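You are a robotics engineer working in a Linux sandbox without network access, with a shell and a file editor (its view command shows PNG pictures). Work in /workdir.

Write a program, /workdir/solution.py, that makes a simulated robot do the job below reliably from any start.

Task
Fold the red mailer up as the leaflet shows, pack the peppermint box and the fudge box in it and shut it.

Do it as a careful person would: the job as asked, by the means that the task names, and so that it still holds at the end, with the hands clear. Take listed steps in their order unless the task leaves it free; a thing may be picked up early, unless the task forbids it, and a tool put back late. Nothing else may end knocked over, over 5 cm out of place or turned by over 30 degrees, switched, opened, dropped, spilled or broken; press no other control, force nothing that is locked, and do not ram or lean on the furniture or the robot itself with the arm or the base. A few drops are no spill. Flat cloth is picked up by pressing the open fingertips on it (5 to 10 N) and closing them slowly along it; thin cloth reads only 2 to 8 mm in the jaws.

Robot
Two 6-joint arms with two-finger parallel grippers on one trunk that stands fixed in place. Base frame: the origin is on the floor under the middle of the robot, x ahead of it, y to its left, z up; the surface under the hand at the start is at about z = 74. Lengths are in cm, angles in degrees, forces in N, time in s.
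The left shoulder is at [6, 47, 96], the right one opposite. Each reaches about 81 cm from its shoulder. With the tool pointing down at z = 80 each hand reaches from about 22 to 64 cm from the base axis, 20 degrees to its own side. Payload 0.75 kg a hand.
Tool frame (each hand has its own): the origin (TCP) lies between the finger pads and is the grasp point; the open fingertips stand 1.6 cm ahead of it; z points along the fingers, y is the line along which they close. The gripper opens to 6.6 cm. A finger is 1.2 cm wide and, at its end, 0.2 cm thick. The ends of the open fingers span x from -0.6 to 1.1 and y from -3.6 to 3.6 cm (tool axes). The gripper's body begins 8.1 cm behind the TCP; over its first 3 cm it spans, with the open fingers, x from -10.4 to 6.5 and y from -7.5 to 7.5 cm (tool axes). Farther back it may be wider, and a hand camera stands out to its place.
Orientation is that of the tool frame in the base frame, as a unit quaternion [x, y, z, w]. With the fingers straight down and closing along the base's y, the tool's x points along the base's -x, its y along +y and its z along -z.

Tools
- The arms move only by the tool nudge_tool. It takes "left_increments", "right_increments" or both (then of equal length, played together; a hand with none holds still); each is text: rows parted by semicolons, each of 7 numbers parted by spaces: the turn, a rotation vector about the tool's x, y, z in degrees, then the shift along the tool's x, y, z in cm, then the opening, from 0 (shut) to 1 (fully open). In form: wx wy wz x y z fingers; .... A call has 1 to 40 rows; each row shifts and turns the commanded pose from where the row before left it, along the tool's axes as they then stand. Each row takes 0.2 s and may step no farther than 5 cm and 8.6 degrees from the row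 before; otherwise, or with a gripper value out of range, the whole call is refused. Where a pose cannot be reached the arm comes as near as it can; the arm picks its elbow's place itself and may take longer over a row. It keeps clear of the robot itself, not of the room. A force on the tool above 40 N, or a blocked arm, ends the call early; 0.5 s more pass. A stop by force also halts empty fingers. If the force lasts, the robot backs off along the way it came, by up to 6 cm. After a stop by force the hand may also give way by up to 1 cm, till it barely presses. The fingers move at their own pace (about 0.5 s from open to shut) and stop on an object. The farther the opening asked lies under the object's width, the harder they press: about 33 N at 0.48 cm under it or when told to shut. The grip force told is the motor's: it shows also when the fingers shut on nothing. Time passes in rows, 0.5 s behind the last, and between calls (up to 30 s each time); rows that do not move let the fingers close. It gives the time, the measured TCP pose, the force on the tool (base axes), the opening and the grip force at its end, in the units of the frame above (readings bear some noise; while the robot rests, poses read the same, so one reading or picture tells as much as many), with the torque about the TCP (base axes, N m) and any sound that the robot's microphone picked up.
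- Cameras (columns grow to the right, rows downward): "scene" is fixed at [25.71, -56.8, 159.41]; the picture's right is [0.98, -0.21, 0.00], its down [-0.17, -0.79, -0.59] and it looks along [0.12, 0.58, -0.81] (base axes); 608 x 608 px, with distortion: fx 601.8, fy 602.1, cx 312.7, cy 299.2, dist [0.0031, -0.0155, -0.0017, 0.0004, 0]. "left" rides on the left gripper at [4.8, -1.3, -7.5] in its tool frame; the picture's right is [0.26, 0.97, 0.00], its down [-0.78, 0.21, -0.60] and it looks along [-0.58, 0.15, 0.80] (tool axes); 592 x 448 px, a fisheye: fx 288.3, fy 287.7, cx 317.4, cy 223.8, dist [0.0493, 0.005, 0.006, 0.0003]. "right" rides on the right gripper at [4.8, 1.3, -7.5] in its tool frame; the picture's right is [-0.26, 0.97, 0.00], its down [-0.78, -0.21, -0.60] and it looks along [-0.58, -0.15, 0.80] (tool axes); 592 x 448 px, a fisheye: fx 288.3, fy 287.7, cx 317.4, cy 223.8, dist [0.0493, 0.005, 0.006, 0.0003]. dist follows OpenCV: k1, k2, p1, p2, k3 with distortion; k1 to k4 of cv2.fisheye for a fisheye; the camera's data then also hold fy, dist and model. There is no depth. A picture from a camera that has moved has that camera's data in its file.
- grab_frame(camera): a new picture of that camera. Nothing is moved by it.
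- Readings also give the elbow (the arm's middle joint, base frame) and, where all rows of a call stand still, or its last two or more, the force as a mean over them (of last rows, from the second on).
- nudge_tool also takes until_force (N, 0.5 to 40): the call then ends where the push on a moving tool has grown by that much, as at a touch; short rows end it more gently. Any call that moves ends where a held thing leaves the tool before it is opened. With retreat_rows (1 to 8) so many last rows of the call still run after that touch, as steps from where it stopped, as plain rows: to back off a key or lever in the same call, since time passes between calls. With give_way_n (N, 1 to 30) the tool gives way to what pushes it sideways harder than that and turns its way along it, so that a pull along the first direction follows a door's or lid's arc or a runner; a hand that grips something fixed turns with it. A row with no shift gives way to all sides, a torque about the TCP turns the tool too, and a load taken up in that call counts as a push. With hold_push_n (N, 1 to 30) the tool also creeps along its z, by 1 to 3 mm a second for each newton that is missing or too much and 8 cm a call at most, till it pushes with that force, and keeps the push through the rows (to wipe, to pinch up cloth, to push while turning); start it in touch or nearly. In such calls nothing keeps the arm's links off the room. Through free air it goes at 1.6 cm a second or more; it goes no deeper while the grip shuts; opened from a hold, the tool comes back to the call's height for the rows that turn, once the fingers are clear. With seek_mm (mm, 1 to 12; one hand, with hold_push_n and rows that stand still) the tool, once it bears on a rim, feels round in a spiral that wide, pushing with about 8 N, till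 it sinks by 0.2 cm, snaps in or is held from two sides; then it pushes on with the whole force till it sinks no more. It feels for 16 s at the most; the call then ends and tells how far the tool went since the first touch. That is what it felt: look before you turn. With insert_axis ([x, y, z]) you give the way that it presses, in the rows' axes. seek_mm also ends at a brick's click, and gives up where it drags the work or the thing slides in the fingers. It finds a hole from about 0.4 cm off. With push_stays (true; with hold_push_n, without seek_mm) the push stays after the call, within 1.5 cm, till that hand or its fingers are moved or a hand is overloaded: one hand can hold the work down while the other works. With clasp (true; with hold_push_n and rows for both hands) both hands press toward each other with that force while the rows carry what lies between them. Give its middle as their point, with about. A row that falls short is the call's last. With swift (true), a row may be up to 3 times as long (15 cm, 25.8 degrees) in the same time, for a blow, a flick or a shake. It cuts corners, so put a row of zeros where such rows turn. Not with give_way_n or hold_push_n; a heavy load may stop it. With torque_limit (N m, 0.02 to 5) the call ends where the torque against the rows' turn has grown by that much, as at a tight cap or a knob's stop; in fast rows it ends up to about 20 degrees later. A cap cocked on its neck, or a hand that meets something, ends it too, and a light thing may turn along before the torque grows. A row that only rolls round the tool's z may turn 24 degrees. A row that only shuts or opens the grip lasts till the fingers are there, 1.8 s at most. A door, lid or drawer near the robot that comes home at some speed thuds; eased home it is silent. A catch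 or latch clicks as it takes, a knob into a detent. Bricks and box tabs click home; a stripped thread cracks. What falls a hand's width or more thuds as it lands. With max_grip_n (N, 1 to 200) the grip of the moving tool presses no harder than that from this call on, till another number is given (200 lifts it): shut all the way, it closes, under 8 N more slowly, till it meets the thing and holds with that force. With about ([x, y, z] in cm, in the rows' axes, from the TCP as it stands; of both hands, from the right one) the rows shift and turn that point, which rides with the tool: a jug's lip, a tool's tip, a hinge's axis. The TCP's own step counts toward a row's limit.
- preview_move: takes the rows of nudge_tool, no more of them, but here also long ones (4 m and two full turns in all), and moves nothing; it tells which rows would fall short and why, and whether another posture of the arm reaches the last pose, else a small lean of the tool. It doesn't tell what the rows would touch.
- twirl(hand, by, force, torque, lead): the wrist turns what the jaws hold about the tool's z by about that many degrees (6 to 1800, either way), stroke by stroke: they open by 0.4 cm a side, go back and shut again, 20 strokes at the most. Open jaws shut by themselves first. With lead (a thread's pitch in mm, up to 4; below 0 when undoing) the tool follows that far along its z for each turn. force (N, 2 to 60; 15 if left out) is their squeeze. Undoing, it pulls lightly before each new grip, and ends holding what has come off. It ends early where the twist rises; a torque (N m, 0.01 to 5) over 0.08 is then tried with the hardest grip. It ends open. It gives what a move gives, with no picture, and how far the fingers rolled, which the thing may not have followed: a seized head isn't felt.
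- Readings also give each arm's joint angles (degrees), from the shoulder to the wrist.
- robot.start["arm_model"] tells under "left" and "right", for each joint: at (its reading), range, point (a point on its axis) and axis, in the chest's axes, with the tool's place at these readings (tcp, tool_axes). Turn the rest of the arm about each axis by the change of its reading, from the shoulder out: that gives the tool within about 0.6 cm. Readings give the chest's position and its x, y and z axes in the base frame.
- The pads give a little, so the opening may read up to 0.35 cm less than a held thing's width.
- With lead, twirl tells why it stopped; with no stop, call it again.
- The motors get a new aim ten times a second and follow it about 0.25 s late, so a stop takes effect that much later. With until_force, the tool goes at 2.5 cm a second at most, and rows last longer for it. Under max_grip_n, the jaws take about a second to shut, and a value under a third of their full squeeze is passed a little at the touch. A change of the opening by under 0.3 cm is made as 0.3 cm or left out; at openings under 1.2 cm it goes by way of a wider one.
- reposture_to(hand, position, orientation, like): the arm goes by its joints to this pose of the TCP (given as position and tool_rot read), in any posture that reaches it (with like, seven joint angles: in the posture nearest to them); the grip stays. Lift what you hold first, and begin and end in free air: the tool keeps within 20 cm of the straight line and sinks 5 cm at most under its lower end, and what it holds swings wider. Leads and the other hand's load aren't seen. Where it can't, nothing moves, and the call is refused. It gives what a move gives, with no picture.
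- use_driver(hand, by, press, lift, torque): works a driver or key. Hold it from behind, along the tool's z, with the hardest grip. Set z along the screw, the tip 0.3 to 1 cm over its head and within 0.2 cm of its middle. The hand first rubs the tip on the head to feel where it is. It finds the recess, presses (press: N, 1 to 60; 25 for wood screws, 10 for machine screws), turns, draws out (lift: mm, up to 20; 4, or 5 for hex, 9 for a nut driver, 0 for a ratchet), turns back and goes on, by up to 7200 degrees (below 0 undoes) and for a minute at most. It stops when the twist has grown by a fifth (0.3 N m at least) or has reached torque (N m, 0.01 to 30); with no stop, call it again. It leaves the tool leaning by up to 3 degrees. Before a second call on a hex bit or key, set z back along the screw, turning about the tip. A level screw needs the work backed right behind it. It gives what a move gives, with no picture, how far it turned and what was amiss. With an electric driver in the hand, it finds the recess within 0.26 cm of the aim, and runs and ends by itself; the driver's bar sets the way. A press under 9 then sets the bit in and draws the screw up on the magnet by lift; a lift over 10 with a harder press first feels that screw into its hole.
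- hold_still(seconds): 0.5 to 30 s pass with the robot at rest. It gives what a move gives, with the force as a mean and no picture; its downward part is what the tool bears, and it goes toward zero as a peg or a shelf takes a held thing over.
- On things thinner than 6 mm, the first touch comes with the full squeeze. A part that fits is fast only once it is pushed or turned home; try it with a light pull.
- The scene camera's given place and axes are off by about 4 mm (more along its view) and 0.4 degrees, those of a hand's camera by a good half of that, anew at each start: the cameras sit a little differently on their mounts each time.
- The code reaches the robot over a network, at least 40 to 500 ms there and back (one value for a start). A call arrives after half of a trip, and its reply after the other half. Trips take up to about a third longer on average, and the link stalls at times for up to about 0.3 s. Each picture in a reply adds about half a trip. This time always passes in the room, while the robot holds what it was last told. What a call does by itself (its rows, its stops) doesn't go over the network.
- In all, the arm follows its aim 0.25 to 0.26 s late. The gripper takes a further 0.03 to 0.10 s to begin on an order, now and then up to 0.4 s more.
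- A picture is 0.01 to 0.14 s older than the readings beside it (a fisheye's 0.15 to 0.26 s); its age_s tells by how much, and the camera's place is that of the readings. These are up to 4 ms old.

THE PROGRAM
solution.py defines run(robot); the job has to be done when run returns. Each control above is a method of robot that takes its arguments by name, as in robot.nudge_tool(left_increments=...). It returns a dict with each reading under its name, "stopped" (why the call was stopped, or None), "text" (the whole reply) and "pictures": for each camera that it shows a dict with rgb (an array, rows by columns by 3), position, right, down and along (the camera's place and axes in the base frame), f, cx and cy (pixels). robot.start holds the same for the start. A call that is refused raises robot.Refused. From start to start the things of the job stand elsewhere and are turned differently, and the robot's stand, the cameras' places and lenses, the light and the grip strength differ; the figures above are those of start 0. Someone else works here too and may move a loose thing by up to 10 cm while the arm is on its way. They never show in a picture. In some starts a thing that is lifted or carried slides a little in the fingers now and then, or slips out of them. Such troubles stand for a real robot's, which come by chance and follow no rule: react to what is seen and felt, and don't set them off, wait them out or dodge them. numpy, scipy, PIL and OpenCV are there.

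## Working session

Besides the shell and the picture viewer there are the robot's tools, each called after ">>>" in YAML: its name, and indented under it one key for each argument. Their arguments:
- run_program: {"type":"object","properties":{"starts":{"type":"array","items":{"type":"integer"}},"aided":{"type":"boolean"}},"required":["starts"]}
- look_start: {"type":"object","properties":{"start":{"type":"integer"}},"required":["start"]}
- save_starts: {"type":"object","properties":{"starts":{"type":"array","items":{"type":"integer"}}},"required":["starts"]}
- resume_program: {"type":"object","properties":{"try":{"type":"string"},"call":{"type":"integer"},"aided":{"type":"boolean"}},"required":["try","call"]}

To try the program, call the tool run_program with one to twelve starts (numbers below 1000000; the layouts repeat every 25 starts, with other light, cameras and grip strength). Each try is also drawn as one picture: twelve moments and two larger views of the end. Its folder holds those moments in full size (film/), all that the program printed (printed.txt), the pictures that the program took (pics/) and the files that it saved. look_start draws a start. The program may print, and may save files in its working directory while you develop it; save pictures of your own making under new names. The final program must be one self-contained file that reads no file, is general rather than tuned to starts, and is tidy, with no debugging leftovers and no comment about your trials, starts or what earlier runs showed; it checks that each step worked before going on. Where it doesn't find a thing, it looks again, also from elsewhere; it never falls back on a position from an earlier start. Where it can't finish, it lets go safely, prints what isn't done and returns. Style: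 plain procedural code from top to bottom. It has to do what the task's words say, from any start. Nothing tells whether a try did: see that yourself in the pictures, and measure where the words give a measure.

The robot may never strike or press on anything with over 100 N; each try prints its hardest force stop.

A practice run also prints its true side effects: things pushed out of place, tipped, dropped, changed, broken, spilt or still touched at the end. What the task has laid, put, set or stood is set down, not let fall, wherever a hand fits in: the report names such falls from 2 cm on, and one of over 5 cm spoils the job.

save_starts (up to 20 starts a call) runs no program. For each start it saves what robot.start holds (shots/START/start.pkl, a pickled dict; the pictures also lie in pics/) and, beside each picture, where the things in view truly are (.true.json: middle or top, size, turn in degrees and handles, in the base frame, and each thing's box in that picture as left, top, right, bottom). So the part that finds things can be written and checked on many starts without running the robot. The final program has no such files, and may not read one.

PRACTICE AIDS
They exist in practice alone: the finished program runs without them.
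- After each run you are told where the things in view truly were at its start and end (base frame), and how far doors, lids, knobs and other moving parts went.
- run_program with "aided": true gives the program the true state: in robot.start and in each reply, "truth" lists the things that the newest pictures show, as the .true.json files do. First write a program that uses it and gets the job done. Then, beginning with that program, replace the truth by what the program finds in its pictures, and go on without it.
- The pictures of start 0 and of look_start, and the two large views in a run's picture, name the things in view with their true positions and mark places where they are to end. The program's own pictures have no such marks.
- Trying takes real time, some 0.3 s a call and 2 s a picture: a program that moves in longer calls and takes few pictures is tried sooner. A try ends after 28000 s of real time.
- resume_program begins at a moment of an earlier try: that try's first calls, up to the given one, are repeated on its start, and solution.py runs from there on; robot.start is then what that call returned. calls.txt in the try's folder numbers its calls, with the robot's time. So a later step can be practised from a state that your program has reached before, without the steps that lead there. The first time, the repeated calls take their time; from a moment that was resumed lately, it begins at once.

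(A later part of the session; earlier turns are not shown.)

>>> run_program:
  starts: [100,101,102,103,104,105,106,107,108,109,110,111]

```text
start 100: the program ran to its end; ended at 1211 s after 463 calls; force stops 0; side effects: none; picture: runs/075_start100/film.png
truly, at the start (base frame, cm): red mailer middle [31.7, -3.4, 74.1], turned -98.0 degrees; peppermint box middle [57.1, 24.1, 74.8], turned 10.0 degrees; red mailer inside top [32.1, -3.4, 74.3], turned -98.0 degrees; fudge box middle [39.4, -33.9, 74.9], turned 30.0 degrees; red mailer left inner wall middle [34.5, 16.3, 74.1], turned to 0.0 degrees (shut 90.0, open 0.0); red mailer left wall top middle [34.0, 12.9, 74.1], turned to 0.0 degrees (shut 90.0, open 0.0); red mailer left back ear middle [42.0, 7.3, 74.1], turned to 0.0 degrees (shut 90.0, open 0.0); red mailer left outer wall middle [33.5, 9.5, 74.1], turned to -0.0 degrees (shut 90.0, open 0.0); red mailer left lid wing middle [50.5, 5.0, 74.1], turned to 0.0 degrees (shut 90.0, open 0.0); red mailer left front ear middle [24.8, 9.7, 74.1], turned to -0.0 degrees (shut 90.0, open 0.0); red mailer back wall middle [40.4, -4.6, 74.1], turned to -0.0 degrees (shut 90.0, open 0.0); red mailer right back ear middle [38.5, -16.5, 74.1], turned to 0.0 degrees (shut 90.0, open 0.0); red mailer lid middle [48.9, -5.9, 74.1], turned to -0.0 degrees (shut 90.0, open 0.0); red mailer right wall top middle [29.3, -19.7, 74.1], turned to 0.0 degrees (shut 90.0, open 0.0); red mailer right inner wall middle [28.8, -23.1, 74.1], turned to 0.0 degrees (shut 90.0, open 0.0); red mailer right outer wall middle [29.8, -16.2, 74.1], turned to -0.0 degrees (shut 90.0, open 0.0)
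truly, at the end (base frame, cm): red mailer left wall top middle [37.7, 9.3, 80.5], turned to 90.3 degrees (shut 90.0, open 0.0); red mailer right wall top middle [37.7, -9.8, 80.4], turned to 91.7 degrees (shut 90.0, open 0.0); red mailer left outer wall middle [37.7, 9.6, 77.3], turned to 89.6 degrees (shut 90.0, open 0.0); red mailer right outer wall middle [37.7, -10.1, 77.3], turned to 89.6 degrees (shut 90.0, open 0.0); red mailer left inner wall middle [37.7, 8.9, 77.3], turned to 89.0 degrees (shut 90.0, open 0.0); red mailer right inner wall middle [37.7, -9.4, 77.3], turned to 87.6 degrees (shut 90.0, open 0.0); red mailer left lid wing middle [37.8, 7.9, 78.0], turned to 103.1 degrees (shut 90.0, open 0.0); red mailer right lid wing middle [37.8, -8.5, 77.9], turned to 100.4 degrees (shut 90.0, open 0.0); red mailer lid middle [37.8, -0.2, 80.2], turned to 91.5 degrees (shut 90.0, open 0.0); red mailer front wall middle [32.0, -0.2, 77.3], turned to 89.4 degrees (shut 90.0, open 0.0); red mailer tuck flap middle [32.3, -0.2, 77.2], turned to 88.1 degrees (shut 90.0, open 0.0); red mailer back wall middle [43.3, -0.2, 77.3], turned to 90.9 degrees (shut 90.0, open 0.0)
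truly, parts that move: red mailer left inner wall turns from 90 (shut) to 0 (open) degrees: 0 at the start, -0.1 to 109.7 on the way, 89 at the end; red mailer left wall top turns from 90 (shut) to 0 (open) degrees: 0 at the start, 0 to 99 on the way, 90.3 at the end; red mailer left back ear turns from 90 (shut) to 0 (open) degrees: 0 at the start, -0.1 to 172 on the way, 89.5 at the end; red mailer left outer wall turns from 90 (shut) to 0 (open) degrees: -0 at the start, -0 to 90.6 on the way, 89.6 at the end; red mailer left lid wing turns from 90 (shut) to 0 (open) degrees: 0 at the start, 0 to 172 on the way, 103.1 at the end; red mailer left front ear turns from 90 (shut) to 0 (open) degrees: -0 at the start, -17 to 172 on the way, 89.5 at the end; red mailer back wall turns from 90 (shut) to 0 (open) degrees: -0 at the start, -0 to 90.9 on the way, 90.9 at the end; red mailer right back ear turns from 90 (shut) to 0 (open) degrees: 0 at the start, -0.1 to 172 on the way, 89.5 at the end
The mailer is folded, packed and shut.

start 101: the program ran to its end; ended at 1333 s after 516 calls; force stops 0; side effects: none; picture: runs/075_start101/film.png
truly, at the start (base frame, cm): red mailer middle [30.8, -4.9, 74.1], turned -108.0 degrees; peppermint box middle [52.7, 33.0, 74.8], turned 54.0 degrees; red mailer inside top [31.2, -5.0, 74.3], turned -108.0 degrees; fudge box middle [49.6, -28.3, 74.9], turned -165.0 degrees; red mailer left wall top middle [36.0, 10.8, 74.1], turned to 0.0 degrees (shut 90.0, open 0.0); red mailer left inner wall middle [37.0, 14.1, 74.1], turned to 0.0 degrees (shut 90.0, open 0.0); red mailer left outer wall middle [34.9, 7.5, 74.1], turned to -0.0 degrees (shut 90.0, open 0.0); red mailer left front ear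 middle [26.3, 9.2, 74.1], turned to -0.0 degrees (shut 90.0, open 0.0); red mailer left back ear middle [42.8, 3.8, 74.1], turned to 0.0 degrees (shut 90.0, open 0.0); red mailer right back ear middle [35.4, -19.0, 74.1], turned to 0.0 degrees (shut 90.0, open 0.0); red mailer right outer wall middle [26.8, -17.2, 74.1], turned to -0.0 degrees (shut 90.0, open 0.0); red mailer right wall top middle [25.7, -20.5, 74.1], turned to 0.0 degrees (shut 90.0, open 0.0); red mailer front wall middle [22.5, -2.2, 74.1], turned to 0.0 degrees (shut 90.0, open 0.0); red mailer back wall middle [39.2, -7.6, 74.1], turned to -0.0 degrees (shut 90.0, open 0.0); red mailer right inner wall middle [24.7, -23.8, 74.1], turned to 0.0 degrees (shut 90.0, open 0.0); red mailer right lid wing middle [44.0, -20.8, 74.1], turned to 0.0 degrees (shut 90.0, open 0.0)
truly, at the end (base frame, cm): red mailer left wall top middle [37.8, 10.5, 80.4], turned to 92.0 degrees (shut 90.0, open 0.0); red mailer right wall top middle [37.7, -8.5, 80.5], turned to 89.0 degrees (shut 90.0, open 0.0); red mailer left outer wall middle [37.8, 10.9, 77.3], turned to 89.6 degrees (shut 90.0, open 0.0); red mailer left inner wall middle [37.8, 10.2, 77.3], turned to 87.4 degrees (shut 90.0, open 0.0); red mailer right outer wall middle [37.7, -8.8, 77.3], turned to 89.6 degrees (shut 90.0, open 0.0); red mailer left lid wing middle [37.9, 9.2, 78.0], turned to 103.1 degrees (shut 90.0, open 0.0); red mailer right inner wall middle [37.7, -8.1, 77.4], turned to 90.4 degrees (shut 90.0, open 0.0); red mailer right lid wing middle [37.8, -7.3, 77.9], turned to 100.2 degrees (shut 90.0, open 0.0); red mailer lid middle [37.8, 1.0, 80.2], turned to 91.5 degrees (shut 90.0, open 0.0); red mailer front wall middle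 [32.1, 1.1, 77.3], turned to 89.4 degrees (shut 90.0, open 0.0); red mailer tuck flap middle [32.4, 1.1, 77.2], turned to 88.1 degrees (shut 90.0, open 0.0); red mailer back wall middle [43.4, 1.0, 77.3], turned to 90.9 degrees (shut 90.0, open 0.0)
truly, parts that move: red mailer left wall top turns from 90 (shut) to 0 (open) degrees: 0 at the start, 0 to 99 on the way, 92 at the end; red mailer left inner wall turns from 90 (shut) to 0 (open) degrees: 0 at the start, 0 to 109.2 on the way, 87.4 at the end; red mailer left outer wall turns from 90 (shut) to 0 (open) degrees: -0 at the start, -0 to 90.5 on the way, 89.6 at the end; red mailer left front ear turns from 90 (shut) to 0 (open) degrees: -0 at the start, -15.9 to 172 on the way, 89.5 at the end; red mailer left back ear turns from 90 (shut) to 0 (open) degrees: 0 at the start, 0 to 171.5 on the way, 89.5 at the end; red mailer right back ear turns from 90 (shut) to 0 (open) degrees: 0 at the start, -0.1 to 172 on the way, 89.5 at the end; red mailer right outer wall turns from 90 (shut) to 0 (open) degrees: -0 at the start, -0 to 90.5 on the way, 89.6 at the end; red mailer right wall top turns from 90 (shut) to 0 (open) degrees: 0 at the start, -0.1 to 92.1 on the way, 89 at the end
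The mailer is folded, packed and shut.

start 102: the program ran to its end; ended at 1289 s after 459 calls; force stops 0; side effects: none; picture: runs/075_start102/film.png
truly, at the start (base frame, cm): red mailer middle [32.2, -0.3, 74.1], turned -82.0 degrees; peppermint box middle [49.8, 35.8, 74.8], turned 2.0 degrees; red mailer inside top [32.6, -0.2, 74.3], turned -82.0 degrees; fudge box middle [32.8, -33.4, 74.9], turned -76.0 degrees; red mailer right wall top middle [34.6, -16.6, 74.1], turned to 0.0 degrees (shut 90.0, open 0.0); red mailer right inner wall middle [35.1, -20.0, 74.1], turned to 0.0 degrees (shut 90.0, open 0.0); red mailer right outer wall middle [34.1, -13.1, 74.1], turned to -0.0 degrees (shut 90.0, open 0.0); red mailer right back ear middle [42.5, -10.9, 74.1], turned to 0.0 degrees (shut 90.0, open 0.0); red mailer right front ear middle [25.4, -13.4, 74.1], turned to -0.0 degrees (shut 90.0, open 0.0); red mailer right lid wing middle [51.1, -8.6, 74.1], turned to 0.0 degrees (shut 90.0, open 0.0); red mailer back wall middle [40.9, 1.0, 74.1], turned to -0.0 degrees (shut 90.0, open 0.0); red mailer front wall middle [23.5, -1.5, 74.1], turned to 0.0 degrees (shut 90.0, open 0.0); red mailer lid middle [49.5, 2.3, 74.1], turned to -0.0 degrees (shut 90.0, open 0.0); red mailer left outer wall middle [30.3, 12.6, 74.1], turned to -0.0 degrees (shut 90.0, open 0.0); red mailer left wall top middle [29.8, 16.1, 74.1], turned to 0.0 degrees (shut 90.0, open 0.0); red mailer left front ear middle [21.9, 10.4, 74.1], turned to -0.0 degrees (shut 90.0, open 0.0)
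truly, at the end (base frame, cm): red mailer left wall top middle [39.3, 9.2, 80.5], turned to 89.5 degrees (shut 90.0, open 0.0); red mailer right wall top middle [39.0, -9.9, 80.5], turned to 88.4 degrees (shut 90.0, open 0.0); red mailer left outer wall middle [39.3, 9.5, 77.3], turned to 89.6 degrees (shut 90.0, open 0.0); red mailer right outer wall middle [39.0, -10.2, 77.3], turned to 89.6 degrees (shut 90.0, open 0.0); red mailer left inner wall middle [39.3, 8.8, 77.4], turned to 89.8 degrees (shut 90.0, open 0.0); red mailer right inner wall middle [39.0, -9.5, 77.4], turned to 90.9 degrees (shut 90.0, open 0.0); red mailer left lid wing middle [39.4, 7.8, 78.0], turned to 103.2 degrees (shut 90.0, open 0.0); red mailer right lid wing middle [39.2, -8.6, 77.9], turned to 100.8 degrees (shut 90.0, open 0.0); red mailer lid middle [39.2, -0.3, 80.2], turned to 91.4 degrees (shut 90.0, open 0.0); red mailer front wall middle [33.5, -0.3, 77.3], turned to 89.4 degrees (shut 90.0, open 0.0); red mailer tuck flap middle [33.8, -0.3, 77.2], turned to 88.1 degrees (shut 90.0, open 0.0); red mailer back wall middle [44.8, -0.4, 77.3], turned to 91.0 degrees (shut 90.0, open 0.0)
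truly, parts that move: red mailer right wall top turns from 90 (shut) to 0 (open) degrees: 0 at the start, 0 to 97.8 on the way, 88.4 at the end; red mailer right inner wall turns from 90 (shut) to 0 (open) degrees: 0 at the start, 0 to 108.8 on the way, 90.9 at the end; red mailer right outer wall turns from 90 (shut) to 0 (open) degrees: -0 at the start, -0 to 90.5 on the way, 89.6 at the end; red mailer right back ear turns from 90 (shut) to 0 (open) degrees: 0 at the start, -0.1 to 172 on the way, 89.5 at the end; red mailer right front ear turns from 90 (shut) to 0 (open) degrees: -0 at the start, -22.4 to 172 on the way, 89.6 at the end; red mailer right lid wing turns from 90 (shut) to 0 (open) degrees: 0 at the start, 0 to 172 on the way, 100.8 at the end; red mailer back wall turns from 90 (shut) to 0 (open) degrees: -0 at the start, -0.2 to 91 on the way, 91 at the end; red mailer front wall turns from 90 (shut) to 0 (open) degrees: 0 at the start, 0 to 146 on the way, 89.4 at the end
The mailer is folded, packed and shut.

start 103: the program ran to its end; ended at 1221 s after 495 calls; force stops 0; side effects: none; picture: runs/075_start103/film.png
truly, at the start (base frame, cm): red mailer middle [34.1, 1.4, 74.1], turned -66.0 degrees; peppermint box middle [46.4, 27.3, 74.8], turned 42.0 degrees; red mailer inside top [34.5, 1.5, 74.3], turned -66.0 degrees; fudge box middle [35.1, -32.0, 74.9], turned -132.0 degrees; red mailer left outer wall middle [28.8, 13.2, 74.1], turned to -0.0 degrees (shut 90.0, open 0.0); red mailer left back ear middle [37.1, 15.9, 74.1], turned to 0.0 degrees (shut 90.0, open 0.0); red mailer left wall top middle [27.3, 16.4, 74.1], turned to 0.0 degrees (shut 90.0, open 0.0); red mailer left inner wall middle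 [25.9, 19.5, 74.1], turned to 0.0 degrees (shut 90.0, open 0.0); red mailer back wall middle [42.2, 5.0, 74.1], turned to -0.0 degrees (shut 90.0, open 0.0); red mailer left front ear middle [21.3, 8.7, 74.1], turned to -0.0 degrees (shut 90.0, open 0.0); red mailer left lid wing middle [45.5, 18.6, 74.1], turned to 0.0 degrees (shut 90.0, open 0.0); red mailer right front ear middle [31.2, -13.1, 74.1], turned to -0.0 degrees (shut 90.0, open 0.0); red mailer front wall middle [26.1, -2.2, 74.1], turned to 0.0 degrees (shut 90.0, open 0.0); red mailer right outer wall middle [39.5, -10.5, 74.1], turned to -0.0 degrees (shut 90.0, open 0.0); red mailer right wall top middle [40.9, -13.6, 74.1], turned to 0.0 degrees (shut 90.0, open 0.0); red mailer lid middle [50.0, 8.6, 74.1], turned to -0.0 degrees (shut 90.0, open 0.0)
truly, at the end (base frame, cm): red mailer right wall top middle [38.2, -9.0, 80.4], turned to 91.6 degrees (shut 90.0, open 0.0); red mailer left wall top middle [38.4, 10.0, 80.5], turned to 89.2 degrees (shut 90.0, open 0.0); red mailer right outer wall middle [38.2, -9.3, 77.3], turned to 89.6 degrees (shut 90.0, open 0.0); red mailer left outer wall middle [38.4, 10.4, 77.3], turned to 89.6 degrees (shut 90.0, open 0.0); red mailer right inner wall middle [38.2, -8.6, 77.3], turned to 87.8 degrees (shut 90.0, open 0.0); red mailer right lid wing middle [38.4, -7.8, 77.9], turned to 99.9 degrees (shut 90.0, open 0.0); red mailer left inner wall middle [38.4, 9.7, 77.4], turned to 90.2 degrees (shut 90.0, open 0.0); red mailer left lid wing middle [38.5, 8.7, 78.0], turned to 103.1 degrees (shut 90.0, open 0.0); red mailer lid middle [38.4, 0.5, 80.2], turned to 91.5 degrees (shut 90.0, open 0.0); red mailer front wall middle [32.6, 0.6, 77.3],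 turned to 89.5 degrees (shut 90.0, open 0.0); red mailer tuck flap middle [32.9, 0.6, 77.2], turned to 88.1 degrees (shut 90.0, open 0.0); red mailer back wall middle [43.9, 0.5, 77.3], turned to 90.9 degrees (shut 90.0, open 0.0)
truly, parts that move: red mailer left outer wall turns from 90 (shut) to 0 (open) degrees: -0 at the start, -0 to 90.6 on the way, 89.6 at the end; red mailer left back ear turns from 90 (shut) to 0 (open) degrees: 0 at the start, 0 to 172 on the way, 89.5 at the end; red mailer left wall top turns from 90 (shut) to 0 (open) degrees: 0 at the start, 0 to 98.7 on the way, 89.2 at the end; red mailer left inner wall turns from 90 (shut) to 0 (open) degrees: 0 at the start, 0 to 110.2 on the way, 90.2 at the end; red mailer back wall turns from 90 (shut) to 0 (open) degrees: -0 at the start, -0 to 90.9 on the way, 90.9 at the end; red mailer left front ear turns from 90 (shut) to 0 (open) degrees: -0 at the start, -19 to 172 on the way, 89.5 at the end; red mailer left lid wing turns from 90 (shut) to 0 (open) degrees: 0 at the start, 0 to 172 on the way, 103.1 at the end; red mailer right front ear turns from 90 (shut) to 0 (open) degrees: -0 at the start, -19 to 172 on the way, 89.6 at the end
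The mailer is folded, packed and shut.

start 104: the program ran to its end; ended at 1043 s after 467 calls; force stops 0; side effects: none; picture: runs/075_start104/film.png
truly, at the start (base frame, cm): red mailer middle [31.0, -7.3, 74.1], turned -60.0 degrees; peppermint box middle [33.6, 28.5, 74.8], turned 134.0 degrees; red mailer inside top [31.3, -7.1, 74.3], turned -60.0 degrees; fudge box middle [25.6, -47.7, 74.9], turned -54.0 degrees; red mailer right inner wall middle [41.1, -24.4, 74.1], turned to 0.0 degrees (shut 90.0, open 0.0); red mailer right wall top middle [39.3, -21.5, 74.1], turned to 0.0 degrees (shut 90.0, open 0.0); red mailer right outer wall middle [37.6, -18.5, 74.1], turned to -0.0 degrees (shut 90.0, open 0.0); red mailer right front ear middle [29.6, -22.0, 74.1], turned to -0.0 degrees (shut 90.0, open 0.0); red mailer right back ear middle [44.5, -13.2, 74.1], turned to 0.0 degrees (shut 90.0, open 0.0); red mailer left back ear middle [32.4, 7.5, 74.1], turned to 0.0 degrees (shut 90.0, open 0.0); red mailer left outer wall middle [24.4, 3.9, 74.1], turned to -0.0 degrees (shut 90.0, open 0.0); red mailer left wall top middle [22.6, 6.9, 74.1], turned to 0.0 degrees (shut 90.0, open 0.0); red mailer left inner wall middle [20.9, 9.9, 74.1], turned to 0.0 degrees (shut 90.0, open 0.0); red mailer left lid wing middle [40.5, 11.1, 74.1], turned to 0.0 degrees (shut 90.0, open 0.0); red mailer left front ear middle [17.4, -1.3, 74.1], turned to -0.0 degrees (shut 90.0, open 0.0); red mailer back wall middle [38.6, -2.8, 74.1], turned to -0.0 degrees (shut 90.0, open 0.0)
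truly, at the end (base frame, cm): red mailer middle [39.9, 0.4, 77.0], turned -57.0 degrees; peppermint box middle [49.0, 41.3, 74.8], turned 120.0 degrees; red mailer inside top [40.2, 0.7, 76.9], turned -57.0 degrees; fudge box middle [49.0, -41.9, 74.9], turned 121.0 degrees; red mailer left inner wall middle [29.2, 17.2, 77.2], turned to 0.2 degrees (shut 90.0, open 0.0); red mailer left wall top middle [31.0, 14.3, 77.1], turned to 0.4 degrees (shut 90.0, open 0.0); red mailer left front ear middle [30.2, 8.5, 82.7], turned to -0.7 degrees (shut 90.0, open 0.0); red mailer left outer wall middle [32.9, 11.4, 77.1], turned to 0.4 degrees (shut 90.0, open 0.0); red mailer left back ear middle [40.6, 12.7, 77.3], turned to 79.7 degrees (shut 90.0, open 0.0); red mailer left lid wing middle [47.8, 18.6, 76.9], turned to 0.2 degrees (shut 90.0, open 0.0); red mailer right front ear middle [43.8, -8.4, 81.8], turned to 88.0 degrees (shut 90.0, open 0.0); red mailer right wall top middle [49.6, -9.7, 81.5], turned to 35.4 degrees (shut 90.0, open 0.0); red mailer right outer wall middle [47.3, -8.8, 79.1], turned to 51.5 degrees (shut 90.0, open 0.0); red mailer front wall middle [36.7, -1.6, 82.8], turned to 80.6 degrees (shut 90.0, open 0.0); red mailer right inner wall middle [48.6, -6.9, 82.7], turned to 73.7 degrees (shut 90.0, open 0.0); red mailer lid middle [53.7, 9.3, 76.8], turned to -0.1 degrees (shut 90.0, open 0.0)
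truly, parts that move: red mailer right inner wall turns from 90 (shut) to 0 (open) degrees: 0 at the start, 0 to 135.2 on the way, 73.7 at the end; red mailer right wall top turns from 90 (shut) to 0 (open) degrees: 0 at the start, 0 to 63.7 on the way, 35.4 at the end; red mailer right outer wall turns from 90 (shut) to 0 (open) degrees: -0 at the start, -0 to 91.6 on the way, 51.5 at the end; red mailer right front ear turns from 90 (shut) to 0 (open) degrees: -0 at the start, -13.9 to 172 on the way, 88 at the end; red mailer right back ear turns from 90 (shut) to 0 (open) degrees: 0 at the start, -0.1 to 172 on the way, 89.5 at the end; red mailer left back ear turns from 90 (shut) to 0 (open) degrees: 0 at the start, 0 to 172 on the way, 79.7 at the end; red mailer left outer wall turns from 90 (shut) to 0 (open) degrees: -0 at the start, -0 to 2.5 on the way, 0.4 at the end; red mailer left wall top turns from 90 (shut) to 0 (open) degrees: 0 at the start, -0.1 to 0.9 on the way, 0.4 at the end
Hindered: the right arm cannot take the posture needed.
Hindered: the right arm cannot take the posture needed.
Stopped: the right side wall does not lock. Not done: locking the right side wall, folding the left front ear, locking the left side wall, setting the mailer out, packing the peppermint box, packing the fudge box, folding the flap, folding the wings, shutting the lid.

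start 105: the program ran to its end; ended at 1238 s after 488 calls; force stops 0; side effects: none; picture: runs/075_start105/film.png
truly, at the start (base frame, cm): red mailer middle [32.1, -2.2, 74.1], turned -61.0 degrees; peppermint box middle [39.0, 27.7, 74.8], turned 39.0 degrees; red mailer inside top [32.4, -2.0, 74.3], turned -61.0 degrees; fudge box middle [33.1, -41.6, 74.9], turned -71.0 degrees; red mailer left outer wall middle [25.7, 9.1, 74.1], turned to -0.0 degrees (shut 90.0, open 0.0); red mailer left wall top middle [24.0, 12.1, 74.1], turned to 0.0 degrees (shut 90.0, open 0.0); red mailer left back ear middle [33.7, 12.5, 74.1], turned to 0.0 degrees (shut 90.0, open 0.0); red mailer left inner wall middle [22.3, 15.1, 74.1], turned to 0.0 degrees (shut 90.0, open 0.0); red mailer left front ear middle [18.6, 3.9, 74.1], turned to -0.0 degrees (shut 90.0, open 0.0); red mailer right inner wall middle [41.9, -19.6, 74.1], turned to 0.0 degrees (shut 90.0, open 0.0); red mailer right wall top middle [40.2, -16.6, 74.1], turned to 0.0 degrees (shut 90.0, open 0.0); red mailer back wall middle [39.7, 2.1, 74.1], turned to -0.0 degrees (shut 90.0, open 0.0); red mailer right front ear middle [30.4, -17.0, 74.1], turned to -0.0 degrees (shut 90.0, open 0.0); red mailer right outer wall middle [38.5, -13.6, 74.1], turned to -0.0 degrees (shut 90.0, open 0.0); red mailer front wall middle [24.4, -6.6, 74.1], turned to 0.0 degrees (shut 90.0, open 0.0); red mailer left lid wing middle [41.9, 16.0, 74.1], turned to 0.0 degrees (shut 90.0, open 0.0)
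truly, at the end (base frame, cm): red mailer left wall top middle [36.4, 9.3, 80.4], turned to 92.5 degrees (shut 90.0, open 0.0); red mailer right wall top middle [37.2, -9.7, 80.4], turned to 90.8 degrees (shut 90.0, open 0.0); red mailer left outer wall middle [36.4, 9.7, 77.3], turned to 89.6 degrees (shut 90.0, open 0.0); red mailer right outer wall middle [37.2, -10.0, 77.3], turned to 89.6 degrees (shut 90.0, open 0.0); red mailer left inner wall middle [36.4, 9.0, 77.3], turned to 86.8 degrees (shut 90.0, open 0.0); red mailer right inner wall middle [37.2, -9.3, 77.3], turned to 88.6 degrees (shut 90.0, open 0.0); red mailer left lid wing middle [36.6, 8.0, 78.0], turned to 103.0 degrees (shut 90.0, open 0.0); red mailer right lid wing middle [37.3, -8.5, 77.9], turned to 100.0 degrees (shut 90.0, open 0.0); red mailer lid middle [36.9, -0.2, 80.2], turned to 91.5 degrees (shut 90.0, open 0.0); red mailer front wall middle [31.1, -0.4, 77.3], turned to 89.4 degrees (shut 90.0, open 0.0); red mailer tuck flap middle [31.4, -0.4, 77.2], turned to 88.1 degrees (shut 90.0, open 0.0); red mailer back wall middle [42.4, 0.0, 77.3], turned to 90.9 degrees (shut 90.0, open 0.0)
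truly, parts that move: red mailer left outer wall turns from 90 (shut) to 0 (open) degrees: -0 at the start, -0 to 90.5 on the way, 89.6 at the end; red mailer left wall top turns from 90 (shut) to 0 (open) degrees: 0 at the start, -0.1 to 99 on the way, 92.5 at the end; red mailer left back ear turns from 90 (shut) to 0 (open) degrees: 0 at the start, 0 to 172 on the way, 89.5 at the end; red mailer left inner wall turns from 90 (shut) to 0 (open) degrees: 0 at the start, 0 to 109.2 on the way, 86.8 at the end; red mailer left front ear turns from 90 (shut) to 0 (open) degrees: -0 at the start, -10.1 to 172 on the way, 89.5 at the end; red mailer right inner wall turns from 90 (shut) to 0 (open) degrees: 0 at the start, 0 to 111 on the way, 88.6 at the end; red mailer right wall top turns from 90 (shut) to 0 (open) degrees: 0 at the start, -0.1 to 94.8 on the way, 90.8 at the end; red mailer back wall turns from 90 (shut) to 0 (open) degrees: -0 at the start, -0 to 91.2 on the way, 90.9 at the end
The mailer is folded, packed and shut.

start 106: the program ran to its end; ended at 1216 s after 452 calls; force stops 0; side effects: none; picture: runs/075_start106/film.png
truly, at the start (base frame, cm): red mailer middle [36.2, 6.0, 74.1], turned -99.0 degrees; peppermint box middle [55.4, 28.0, 74.8], turned 163.0 degrees; red mailer inside top [36.6, 6.0, 74.3], turned -99.0 degrees; fudge box middle [46.2, -30.6, 74.9], turned 29.0 degrees; red mailer right inner wall middle [32.9, -13.6, 74.1], turned to 0.0 degrees (shut 90.0, open 0.0); red mailer left outer wall middle [38.3, 18.9, 74.1], turned to -0.0 degrees (shut 90.0, open 0.0); red mailer right wall top middle [33.5, -10.2, 74.1], turned to 0.0 degrees (shut 90.0, open 0.0); red mailer left wall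 top middle [38.9, 22.3, 74.1], turned to 0.0 degrees (shut 90.0, open 0.0); red mailer right back ear middle [42.7, -7.2, 74.1], turned to 0.0 degrees (shut 90.0, open 0.0); red mailer right outer wall middle [34.0, -6.8, 74.1], turned to -0.0 degrees (shut 90.0, open 0.0); red mailer left back ear middle [46.7, 16.4, 74.1], turned to 0.0 degrees (shut 90.0, open 0.0); red mailer left inner wall middle [39.5, 25.7, 74.1], turned to 0.0 degrees (shut 90.0, open 0.0); red mailer left front ear middle [29.6, 19.3, 74.1], turned to -0.0 degrees (shut 90.0, open 0.0); red mailer back wall middle [44.9, 4.6, 74.1], turned to -0.0 degrees (shut 90.0, open 0.0); red mailer front wall middle [27.5, 7.5, 74.1], turned to 0.0 degrees (shut 90.0, open 0.0); red mailer right lid wing middle [51.6, -7.7, 74.1], turned to 0.0 degrees (shut 90.0, open 0.0)
truly, at the end (base frame, cm): red mailer middle [39.7, 1.5, 77.8], turned -62.0 degrees; peppermint box middle [55.4, 28.0, 74.8], turned 163.0 degrees; red mailer inside top [40.0, 1.7, 77.7], turned -62.0 degrees; fudge box middle [48.8, -41.8, 74.9], turned 81.0 degrees; red mailer left inner wall middle [30.4, 19.1, 78.0], turned to 0.3 degrees (shut 90.0, open 0.0); red mailer left wall top middle [32.0, 16.1, 77.9], turned to 0.6 degrees (shut 90.0, open 0.0); red mailer left front ear middle [31.7, 10.8, 84.1], turned to -0.6 degrees (shut 90.0, open 0.0); red mailer left outer wall middle [33.6, 13.0, 77.9], turned to 0.4 degrees (shut 90.0, open 0.0); red mailer left back ear middle [41.5, 13.7, 76.7], turned to 80.6 degrees (shut 90.0, open 0.0); red mailer right front ear middle [43.7, -7.2, 82.7], turned to 87.9 degrees (shut 90.0, open 0.0); red mailer left lid wing middle [48.8, 18.8, 74.2], turned to 0.3 degrees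 (shut 90.0, open 0.0); red mailer right wall top middle [49.2, -9.2, 81.8], turned to 38.8 degrees (shut 90.0, open 0.0); red mailer right outer wall middle [46.6, -8.2, 79.7], turned to 50.4 degrees (shut 90.0, open 0.0); red mailer front wall middle [37.4, 0.3, 84.2], turned to 81.8 degrees (shut 90.0, open 0.0); red mailer right inner wall middle [48.7, -6.2, 82.9], turned to 68.3 degrees (shut 90.0, open 0.0); red mailer back wall middle [46.3, 5.0, 74.2], turned to 40.7 degrees (shut 90.0, open 0.0)
truly, parts that move: red mailer right inner wall turns from 90 (shut) to 0 (open) degrees: 0 at the start, 0 to 115 on the way, 68.3 at the end; red mailer left outer wall turns from 90 (shut) to 0 (open) degrees: -0 at the start, -0 to 2.4 on the way, 0.4 at the end; red mailer right wall top turns from 90 (shut) to 0 (open) degrees: 0 at the start, 0 to 73.1 on the way, 38.8 at the end; red mailer left wall top turns from 90 (shut) to 0 (open) degrees: 0 at the start, 0 to 1.1 on the way, 0.6 at the end; red mailer right back ear turns from 90 (shut) to 0 (open) degrees: 0 at the start, -0.1 to 172 on the way, 89.1 at the end; red mailer right outer wall turns from 90 (shut) to 0 (open) degrees: -0 at the start, -0 to 91.1 on the way, 50.4 at the end; red mailer left back ear turns from 90 (shut) to 0 (open) degrees: 0 at the start, 0 to 172 on the way, 80.6 at the end; red mailer left inner wall turns from 90 (shut) to 0 (open) degrees: 0 at the start, 0 to 0.6 on the way, 0.3 at the end
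Stopped: the right side wall does not lock. Not done: locking the right side wall, folding the left front ear, locking the left side wall, setting the mailer out, packing the peppermint box, packing the fudge box, folding the flap, folding the wings, shutting the lid.

start 107: the program ran to its end; ended at 1207 s after 499 calls; force stops 0; side effects: none; picture: runs/075_start107/film.png
truly, at the start (base frame, cm): red mailer middle [35.3, -4.2, 74.1], turned -81.0 degrees; peppermint box middle [45.3, 26.8, 74.8], turned -57.0 degrees; red mailer inside top [35.7, -4.2, 74.3], turned -81.0 degrees; fudge box middle [53.4, -30.3, 74.9], turned 10.0 degrees; red mailer left inner wall middle [32.0, 15.4, 74.1], turned to 0.0 degrees (shut 90.0, open 0.0); red mailer left wall top middle [32.6, 12.0, 74.1], turned to 0.0 degrees (shut 90.0, open 0.0); red mailer left outer wall middle [33.2, 8.6, 74.1], turned to -0.0 degrees (shut 90.0, open 0.0); red mailer left back ear middle [41.9, 9.0, 74.1], turned to 0.0 degrees (shut 90.0, open 0.0); red mailer left front ear middle [24.8, 6.2, 74.1], turned to -0.0 degrees (shut 90.0, open 0.0); red mailer right wall top middle [38.0, -20.5, 74.1], turned to 0.0 degrees (shut 90.0, open 0.0); red mailer right inner wall middle [38.6, -23.9, 74.1], turned to 0.0 degrees (shut 90.0, open 0.0); red mailer right outer wall middle [37.4, -17.0, 74.1], turned to -0.0 degrees (shut 90.0, open 0.0); red mailer right front ear middle [28.7, -17.5, 74.1], turned to -0.0 degrees (shut 90.0, open 0.0); red mailer left lid wing middle [50.7, 9.5, 74.1], turned to 0.0 degrees (shut 90.0, open 0.0); red mailer right back ear middle [45.8, -14.6, 74.1], turned to 0.0 degrees (shut 90.0, open 0.0); red mailer back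 wall middle [44.0, -2.8, 74.1], turned to -0.0 degrees (shut 90.0, open 0.0)
truly, at the end (base frame, cm): red mailer right wall top middle [38.0, -10.5, 80.5], turned to 88.6 degrees (shut 90.0, open 0.0); red mailer right outer wall middle [38.0, -10.9, 77.3], turned to 89.6 degrees (shut 90.0, open 0.0); red mailer left wall top middle [37.9, 8.5, 80.5], turned to 90.3 degrees (shut 90.0, open 0.0); red mailer right inner wall middle [38.0, -10.2, 77.4], turned to 90.7 degrees (shut 90.0, open 0.0); red mailer right lid wing middle [38.1, -9.3, 77.9], turned to 99.6 degrees (shut 90.0, open 0.0); red mailer left outer wall middle [37.9, 8.8, 77.3], turned to 89.6 degrees (shut 90.0, open 0.0); red mailer left inner wall middle [37.9, 8.1, 77.3], turned to 89.1 degrees (shut 90.0, open 0.0); red mailer left lid wing middle [38.1, 7.2, 78.0], turned to 103.1 degrees (shut 90.0, open 0.0); red mailer lid middle [38.0, -1.0, 80.2], turned to 91.5 degrees (shut 90.0, open 0.0); red mailer front wall middle [32.3, -1.0, 77.3], turned to 89.5 degrees (shut 90.0, open 0.0); red mailer tuck flap middle [32.6, -1.0, 77.2], turned to 88.1 degrees (shut 90.0, open 0.0); red mailer back wall middle [43.6, -1.0, 77.3], turned to 90.9 degrees (shut 90.0, open 0.0)
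truly, parts that move: red mailer left inner wall turns from 90 (shut) to 0 (open) degrees: 0 at the start, 0 to 109.5 on the way, 89.1 at the end; red mailer left wall top turns from 90 (shut) to 0 (open) degrees: 0 at the start, 0 to 98.9 on the way, 90.3 at the end; red mailer left outer wall turns from 90 (shut) to 0 (open) degrees: -0 at the start, -0 to 90.6 on the way, 89.6 at the end; red mailer left back ear turns from 90 (shut) to 0 (open) degrees: 0 at the start, 0 to 172 on the way, 89.5 at the end; red mailer left front ear turns from 90 (shut) to 0 (open) degrees: -0 at the start, -20.7 to 172 on the way, 89.5 at the end; red mailer right wall top turns from 90 (shut) to 0 (open) degrees: 0 at the start, 0 to 91.8 on the way, 88.6 at the end; red mailer right inner wall turns from 90 (shut) to 0 (open) degrees: 0 at the start, 0 to 110.2 on the way, 90.7 at the end; red mailer right outer wall turns from 90 (shut) to 0 (open) degrees: -0 at the start, -0 to 91.4 on the way, 89.6 at the end
The mailer is folded, packed and shut.

start 108: the program ran to its end; ended at 1283 s after 503 calls; force stops 0; side effects: none; picture: runs/075_start108/film.png
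truly, at the start (base frame, cm): red mailer middle [33.4, -6.8, 74.1], turned -93.0 degrees; peppermint box middle [28.7, 28.8, 74.8], turned -50.0 degrees; red mailer inside top [33.8, -6.8, 74.3], turned -93.0 degrees; fudge box middle [24.1, -44.9, 74.9], turned -22.0 degrees; red mailer left wall top middle [34.3, 9.7, 74.1], turned to 0.0 degrees (shut 90.0, open 0.0); red mailer left outer wall middle [34.1, 6.2, 74.1], turned to -0.0 degrees (shut 90.0, open 0.0); red mailer left inner wall middle [34.5, 13.1, 74.1], turned to 0.0 degrees (shut 90.0, open 0.0); red mailer left back ear middle [42.7, 4.7, 74.1], turned to 0.0 degrees (shut 90.0, open 0.0); red mailer left front ear middle [25.4, 5.7, 74.1], turned to -0.0 degrees (shut 90.0, open 0.0); red mailer back wall middle [42.2, -7.3, 74.1], turned to -0.0 degrees (shut 90.0, open 0.0); red mailer left lid wing middle [51.5, 3.2, 74.1], turned to 0.0 degrees (shut 90.0, open 0.0); red mailer front wall middle [24.6, -6.3, 74.1], turned to 0.0 degrees (shut 90.0, open 0.0); red mailer right inner wall middle [32.2, -26.7, 74.1], turned to 0.0 degrees (shut 90.0, open 0.0); red mailer right back ear middle [41.3, -19.3, 74.1], turned to 0.0 degrees (shut 90.0, open 0.0); red mailer right wall top middle [32.4, -23.2, 74.1], turned to 0.0 degrees (shut 90.0, open 0.0); red mailer right lid wing middle [50.2, -18.8, 74.1], turned to 0.0 degrees (shut 90.0, open 0.0)
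truly, at the end (base frame, cm): red mailer left wall top middle [37.5, 9.6, 80.4], turned to 92.0 degrees (shut 90.0, open 0.0); red mailer right wall top middle [37.6, -9.4, 80.5], turned to 89.4 degrees (shut 90.0, open 0.0); red mailer left outer wall middle [37.5, 10.0, 77.3], turned to 89.6 degrees (shut 90.0, open 0.0); red mailer left inner wall middle [37.5, 9.3, 77.3], turned to 87.3 degrees (shut 90.0, open 0.0); red mailer left lid wing middle [37.6, 8.3, 78.0], turned to 103.1 degrees (shut 90.0, open 0.0); red mailer right outer wall middle [37.6, -9.7, 77.3], turned to 89.6 degrees (shut 90.0, open 0.0); red mailer right inner wall middle [37.6, -9.0, 77.4], turned to 90.0 degrees (shut 90.0, open 0.0); red mailer right lid wing middle [37.7, -8.2, 77.9], turned to 100.2 degrees (shut 90.0, open 0.0); red mailer lid middle [37.6, 0.1, 80.2], turned to 91.5 degrees (shut 90.0, open 0.0); red mailer front wall middle [31.8, 0.1, 77.3], turned to 89.4 degrees (shut 90.0, open 0.0); red mailer tuck flap middle [32.1, 0.1, 77.2], turned to 88.1 degrees (shut 90.0, open 0.0); red mailer back wall middle [43.1, 0.2, 77.3], turned to 90.9 degrees (shut 90.0, open 0.0)
truly, parts that move: red mailer left wall top turns from 90 (shut) to 0 (open) degrees: 0 at the start, 0 to 99 on the way, 92 at the end; red mailer left outer wall turns from 90 (shut) to 0 (open) degrees: -0 at the start, -0 to 90.6 on the way, 89.6 at the end; red mailer left inner wall turns from 90 (shut) to 0 (open) degrees: 0 at the start, 0 to 109.5 on the way, 87.3 at the end; red mailer left back ear turns from 90 (shut) to 0 (open) degrees: 0 at the start, 0 to 172 on the way, 89.6 at the end; red mailer left front ear turns from 90 (shut) to 0 (open) degrees: -0 at the start, -8.5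 to 172 on the way, 89.6 at the end; red mailer back wall turns from 90 (shut) to 0 (open) degrees: -0 at the start, -0.2 to 90.9 on the way, 90.9 at the end; red mailer left lid wing turns from 90 (shut) to 0 (open) degrees: 0 at the start, 0 to 172 on the way, 103.1 at the end; red mailer front wall turns from 90 (shut) to 0 (open) degrees: 0 at the start, 0 to 140.6 on the way, 89.4 at the end
The mailer is folded, packed and shut.

start 109: the program ran to its end; ended at 1072 s after 469 calls; force stops 0; side effects: none; picture: runs/075_start109/film.png
truly, at the start (base frame, cm): red mailer middle [31.9, 6.9, 74.1], turned -83.0 degrees; peppermint box middle [38.8, 36.2, 74.8], turned 104.0 degrees; red mailer inside top [32.3, 6.9, 74.3], turned -83.0 degrees; fudge box middle [29.4, -35.4, 74.9], turned -71.0 degrees; red mailer right wall top middle [33.9, -9.5, 74.1], turned to 0.0 degrees (shut 90.0, open 0.0); red mailer right outer wall middle [33.5, -6.1, 74.1], turned to -0.0 degrees (shut 90.0, open 0.0); red mailer right inner wall middle [34.3, -12.9, 74.1], turned to 0.0 degrees (shut 90.0, open 0.0); red mailer right back ear middle [41.9, -4.0, 74.1], turned to 0.0 degrees (shut 90.0, open 0.0); red mailer right front ear middle [24.7, -6.1, 74.1], turned to -0.0 degrees (shut 90.0, open 0.0); red mailer left wall top middle [30.0, 23.2, 74.1], turned to 0.0 degrees (shut 90.0, open 0.0); red mailer left inner wall middle [29.6, 26.6, 74.1], turned to 0.0 degrees (shut 90.0, open 0.0); red mailer left outer wall middle [30.4, 19.8, 74.1], turned to -0.0 degrees (shut 90.0, open 0.0); red mailer left back ear middle [39.1, 19.8, 74.1], turned to 0.0 degrees (shut 90.0, open 0.0); red mailer right lid wing middle [50.6, -2.0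, 74.1], turned to 0.0 degrees (shut 90.0, open 0.0); red mailer back wall middle [40.7, 7.9, 74.1], turned to -0.0 degrees (shut 90.0, open 0.0); red mailer left front ear middle [21.9, 17.8, 74.1], turned to -0.0 degrees (shut 90.0, open 0.0)
truly, at the end (base frame, cm): red mailer middle [38.5, 2.8, 76.7], turned -69.0 degrees; peppermint box middle [48.4, 42.5, 74.8], turned -83.0 degrees; red mailer inside top [38.9, 2.9, 76.7], turned -69.0 degrees; fudge box middle [49.5, -41.5, 74.9], turned 96.0 degrees; red mailer left inner wall middle [31.4, 21.3, 76.9], turned to 0.1 degrees (shut 90.0, open 0.0); red mailer left wall top middle [32.6, 18.1, 76.8], turned to 0.7 degrees (shut 90.0, open 0.0); red mailer left front ear middle [30.5, 12.5, 82.2], turned to -0.7 degrees (shut 90.0, open 0.0); red mailer left outer wall middle [33.8, 14.9, 76.8], turned to 0.2 degrees (shut 90.0, open 0.0); red mailer left back ear middle [41.8, 14.6, 77.3], turned to 81.0 degrees (shut 90.0, open 0.0); red mailer right front ear middle [40.5, -6.8, 81.2], turned to 88.0 degrees (shut 90.0, open 0.0); red mailer left lid wing middle [49.9, 19.0, 77.2], turned to 0.1 degrees (shut 90.0, open 0.0); red mailer right wall top middle [45.8, -9.2, 81.4], turned to 36.6 degrees (shut 90.0, open 0.0); red mailer right outer wall middle [43.9, -7.9, 78.9], turned to 51.1 degrees (shut 90.0, open 0.0); red mailer right inner wall middle [45.3, -6.3, 82.7], turned to 70.8 degrees (shut 90.0, open 0.0); red mailer front wall middle [34.9, 1.3, 82.2], turned to 83.9 degrees (shut 90.0, open 0.0); red mailer back wall middle [46.1, 5.7, 75.0], turned to 41.7 degrees (shut 90.0, open 0.0)
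truly, parts that move: red mailer right wall top turns from 90 (shut) to 0 (open) degrees: 0 at the start, 0 to 69.2 on the way, 36.6 at the end; red mailer right outer wall turns from 90 (shut) to 0 (open) degrees: -0 at the start, -0 to 90.9 on the way, 51.1 at the end; red mailer right inner wall turns from 90 (shut) to 0 (open) degrees: 0 at the start, 0 to 119.9 on the way, 70.8 at the end; red mailer right back ear turns from 90 (shut) to 0 (open) degrees: 0 at the start, -0.1 to 172 on the way, 89.4 at the end; red mailer right front ear turns from 90 (shut) to 0 (open) degrees: -0 at the start, -10.2 to 172 on the way, 88 at the end; red mailer left wall top turns from 90 (shut) to 0 (open) degrees: 0 at the start, 0 to 1.4 on the way, 0.7 at the end; red mailer left inner wall turns from 90 (shut) to 0 (open) degrees: 0 at the start, 0 to 0.2 on the way, 0.1 at the end; red mailer left outer wall turns from 90 (shut) to 0 (open) degrees: -0 at the start, -0 to 2.4 on the way, 0.2 at the end
Stopped: the right side wall does not lock. Not done: locking the right side wall, folding the left front ear, locking the left side wall, setting the mailer out, packing the peppermint box, packing the fudge box, folding the flap, folding the wings, shutting the lid.

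start 110: the program ran to its end; ended at 1228 s after 515 calls; force stops 0; side effects: none; picture: runs/075_start110/film.png
truly, at the start (base frame, cm): red mailer middle [32.6, -1.6, 74.1], turned -98.0 degrees; peppermint box middle [40.9, 43.0, 74.8], turned -106.0 degrees; red mailer inside top [33.0, -1.7, 74.3], turned -98.0 degrees; fudge box middle [30.6, -36.5, 74.9], turned 171.0 degrees; red mailer left inner wall middle [35.3, 18.1, 74.1], turned to 0.0 degrees (shut 90.0, open 0.0); red mailer left wall top middle [34.9, 14.7, 74.1], turned to 0.0 degrees (shut 90.0, open 0.0); red mailer left outer wall middle [34.4, 11.3, 74.1], turned to -0.0 degrees (shut 90.0, open 0.0); red mailer left front ear middle [25.7, 11.5, 74.1], turned to -0.0 degrees (shut 90.0, open 0.0); red mailer right front ear middle [22.4, -12.3, 74.1], turned to -0.0 degrees (shut 90.0, open 0.0); red mailer right outer wall middle [30.8, -14.5, 74.1], turned to -0.0 degrees (shut 90.0, open 0.0); red mailer left back ear middle [42.8, 9.1, 74.1], turned to 0.0 degrees (shut 90.0, open 0.0); red mailer right wall top middle [30.4, -17.9, 74.1], turned to 0.0 degrees (shut 90.0, open 0.0); red mailer front wall middle [23.9, -0.4, 74.1], turned to 0.0 degrees (shut 90.0, open 0.0); red mailer right inner wall middle [29.9, -21.3, 74.1], turned to 0.0 degrees (shut 90.0, open 0.0); red mailer right back ear middle [39.6, -14.7, 74.1], turned to 0.0 degrees (shut 90.0, open 0.0); red mailer back wall middle [41.4, -2.8, 74.1], turned to -0.0 degrees (shut 90.0, open 0.0)
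truly, at the end (base frame, cm): red mailer right wall top middle [37.7, -10.5, 80.5], turned to 85.8 degrees (shut 90.0, open 0.0); red mailer left wall top middle [38.2, 8.5, 80.5], turned to 87.9 degrees (shut 90.0, open 0.0); red mailer right outer wall middle [37.7, -10.9, 77.3], turned to 89.6 degrees (shut 90.0, open 0.0); red mailer right inner wall middle [37.7, -10.1, 77.4], turned to 93.5 degrees (shut 90.0, open 0.0); red mailer right lid wing middle [37.9, -9.3, 77.9], turned to 100.1 degrees (shut 90.0, open 0.0); red mailer left outer wall middle [38.2, 8.8, 77.3], turned to 89.6 degrees (shut 90.0, open 0.0); red mailer left inner wall middle [38.1, 8.1, 77.4], turned to 91.4 degrees (shut 90.0, open 0.0); red mailer left lid wing middle [38.2, 7.2, 78.0], turned to 103.1 degrees (shut 90.0, open 0.0); red mailer lid middle [38.0, -1.0, 80.2], turned to 91.5 degrees (shut 90.0, open 0.0); red mailer front wall middle [32.3, -0.9, 77.3], turned to 89.5 degrees (shut 90.0, open 0.0); red mailer tuck flap middle [32.6, -0.9, 77.2], turned to 88.1 degrees (shut 90.0, open 0.0); red mailer back wall middle [43.5, -1.1, 77.3], turned to 90.9 degrees (shut 90.0, open 0.0)
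truly, parts that move: red mailer left inner wall turns from 90 (shut) to 0 (open) degrees: 0 at the start, 0 to 109.9 on the way, 91.4 at the end; red mailer left wall top turns from 90 (shut) to 0 (open) degrees: 0 at the start, 0 to 99 on the way, 87.9 at the end; red mailer left outer wall turns from 90 (shut) to 0 (open) degrees: -0 at the start, -0 to 90.5 on the way, 89.6 at the end; red mailer left front ear turns from 90 (shut) to 0 (open) degrees: -0 at the start, -17 to 172 on the way, 89.5 at the end; red mailer right front ear turns from 90 (shut) to 0 (open) degrees: -0 at the start, -17 to 172 on the way, 89.6 at the end; red mailer right outer wall turns from 90 (shut) to 0 (open) degrees: -0 at the start, -0 to 91.3 on the way, 89.6 at the end; red mailer left back ear turns from 90 (shut) to 0 (open) degrees: 0 at the start, 0 to 169.8 on the way, 89.5 at the end; red mailer right wall top turns from 90 (shut) to 0 (open) degrees: 0 at the start, 0 to 89.7 on the way, 85.8 at the end
The mailer is folded, packed and shut.

start 111: the program ran to its end; ended at 1281 s after 472 calls; force stops 0; side effects: none; picture: runs/075_start111/film.png
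truly, at the start (base frame, cm): red mailer middle [36.5, -3.1, 74.1], turned -84.0 degrees; peppermint box middle [37.0, 24.2, 74.8], turned -179.0 degrees; red mailer inside top [36.9, -3.1, 74.3], turned -84.0 degrees; fudge box middle [53.1, -33.5, 74.9], turned 152.0 degrees; red mailer left wall top middle [34.9, 13.3, 74.1], turned to 0.0 degrees (shut 90.0, open 0.0); red mailer left inner wall middle [34.6, 16.7, 74.1], turned to 0.0 degrees (shut 90.0, open 0.0); red mailer left outer wall middle [35.2, 9.8, 74.1], turned to -0.0 degrees (shut 90.0, open 0.0); red mailer left front ear middle [26.7, 8.0, 74.1], turned to -0.0 degrees (shut 90.0, open 0.0); red mailer left back ear middle [44.0, 9.7, 74.1], turned to 0.0 degrees (shut 90.0, open 0.0); red mailer right front ear middle [29.1, -15.9, 74.1], turned to -0.0 degrees (shut 90.0, open 0.0); red mailer right outer wall middle [37.8, -16.0, 74.1], turned to -0.0 degrees (shut 90.0, open 0.0); red mailer right wall top middle [38.2, -19.5, 74.1], turned to 0.0 degrees (shut 90.0, open 0.0); red mailer right inner wall middle [38.5, -22.9, 74.1], turned to 0.0 degrees (shut 90.0, open 0.0); red mailer front wall middle [27.8, -4.0, 74.1], turned to 0.0 degrees (shut 90.0, open 0.0); red mailer left lid wing middle [52.8, 9.6, 74.1], turned to 0.0 degrees (shut 90.0, open 0.0); red mailer back wall middle [45.3, -2.2, 74.1], turned to -0.0 degrees (shut 90.0, open 0.0)
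truly, at the end (base frame, cm): red mailer left wall top middle [38.4, 9.9, 80.4], turned to 91.8 degrees (shut 90.0, open 0.0); red mailer left outer wall middle [38.4, 10.3, 77.3], turned to 89.6 degrees (shut 90.0, open 0.0); red mailer right wall top middle [38.5, -9.1, 80.4], turned to 90.6 degrees (shut 90.0, open 0.0); red mailer left inner wall middle [38.4, 9.5, 77.3], turned to 87.5 degrees (shut 90.0, open 0.0); red mailer left lid wing middle [38.6, 8.6, 78.0], turned to 103.1 degrees (shut 90.0, open 0.0); red mailer right outer wall middle [38.5, -9.4, 77.3], turned to 89.6 degrees (shut 90.0, open 0.0); red mailer right inner wall middle [38.5, -8.7, 77.3], turned to 88.8 degrees (shut 90.0, open 0.0); red mailer right lid wing middle [38.6, -7.9, 77.9], turned to 100.6 degrees (shut 90.0, open 0.0); red mailer lid middle [38.5, 0.4, 80.2], turned to 91.5 degrees (shut 90.0, open 0.0); red mailer front wall middle [32.8, 0.4, 77.3], turned to 89.4 degrees (shut 90.0, open 0.0); red mailer tuck flap middle [33.1, 0.4, 77.2], turned to 88.1 degrees (shut 90.0, open 0.0); red mailer back wall middle [44.1, 0.4, 77.3], turned to 90.9 degrees (shut 90.0, open 0.0)
truly, parts that move: red mailer left wall top turns from 90 (shut) to 0 (open) degrees: 0 at the start, 0 to 98.9 on the way, 91.8 at the end; red mailer left inner wall turns from 90 (shut) to 0 (open) degrees: 0 at the start, -0.1 to 108 on the way, 87.5 at the end; red mailer left outer wall turns from 90 (shut) to 0 (open) degrees: -0 at the start, -0 to 90.6 on the way, 89.6 at the end; red mailer left front ear turns from 90 (shut) to 0 (open) degrees: -0 at the start, -13.2 to 172 on the way, 89.6 at the end; red mailer left back ear turns from 90 (shut) to 0 (open) degrees: 0 at the start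, -0.2 to 171.6 on the way, 89.5 at the end; red mailer right front ear turns from 90 (shut) to 0 (open) degrees: -0 at the start, -13.2 to 172 on the way, 89.6 at the end; red mailer right outer wall turns from 90 (shut) to 0 (open) degrees: -0 at the start, -0 to 90.6 on the way, 89.6 at the end; red mailer right wall top turns from 90 (shut) to 0 (open) degrees: 0 at the start, 0 to 94.7 on the way, 90.6 at the end
The mailer is folded, packed and shut.
```

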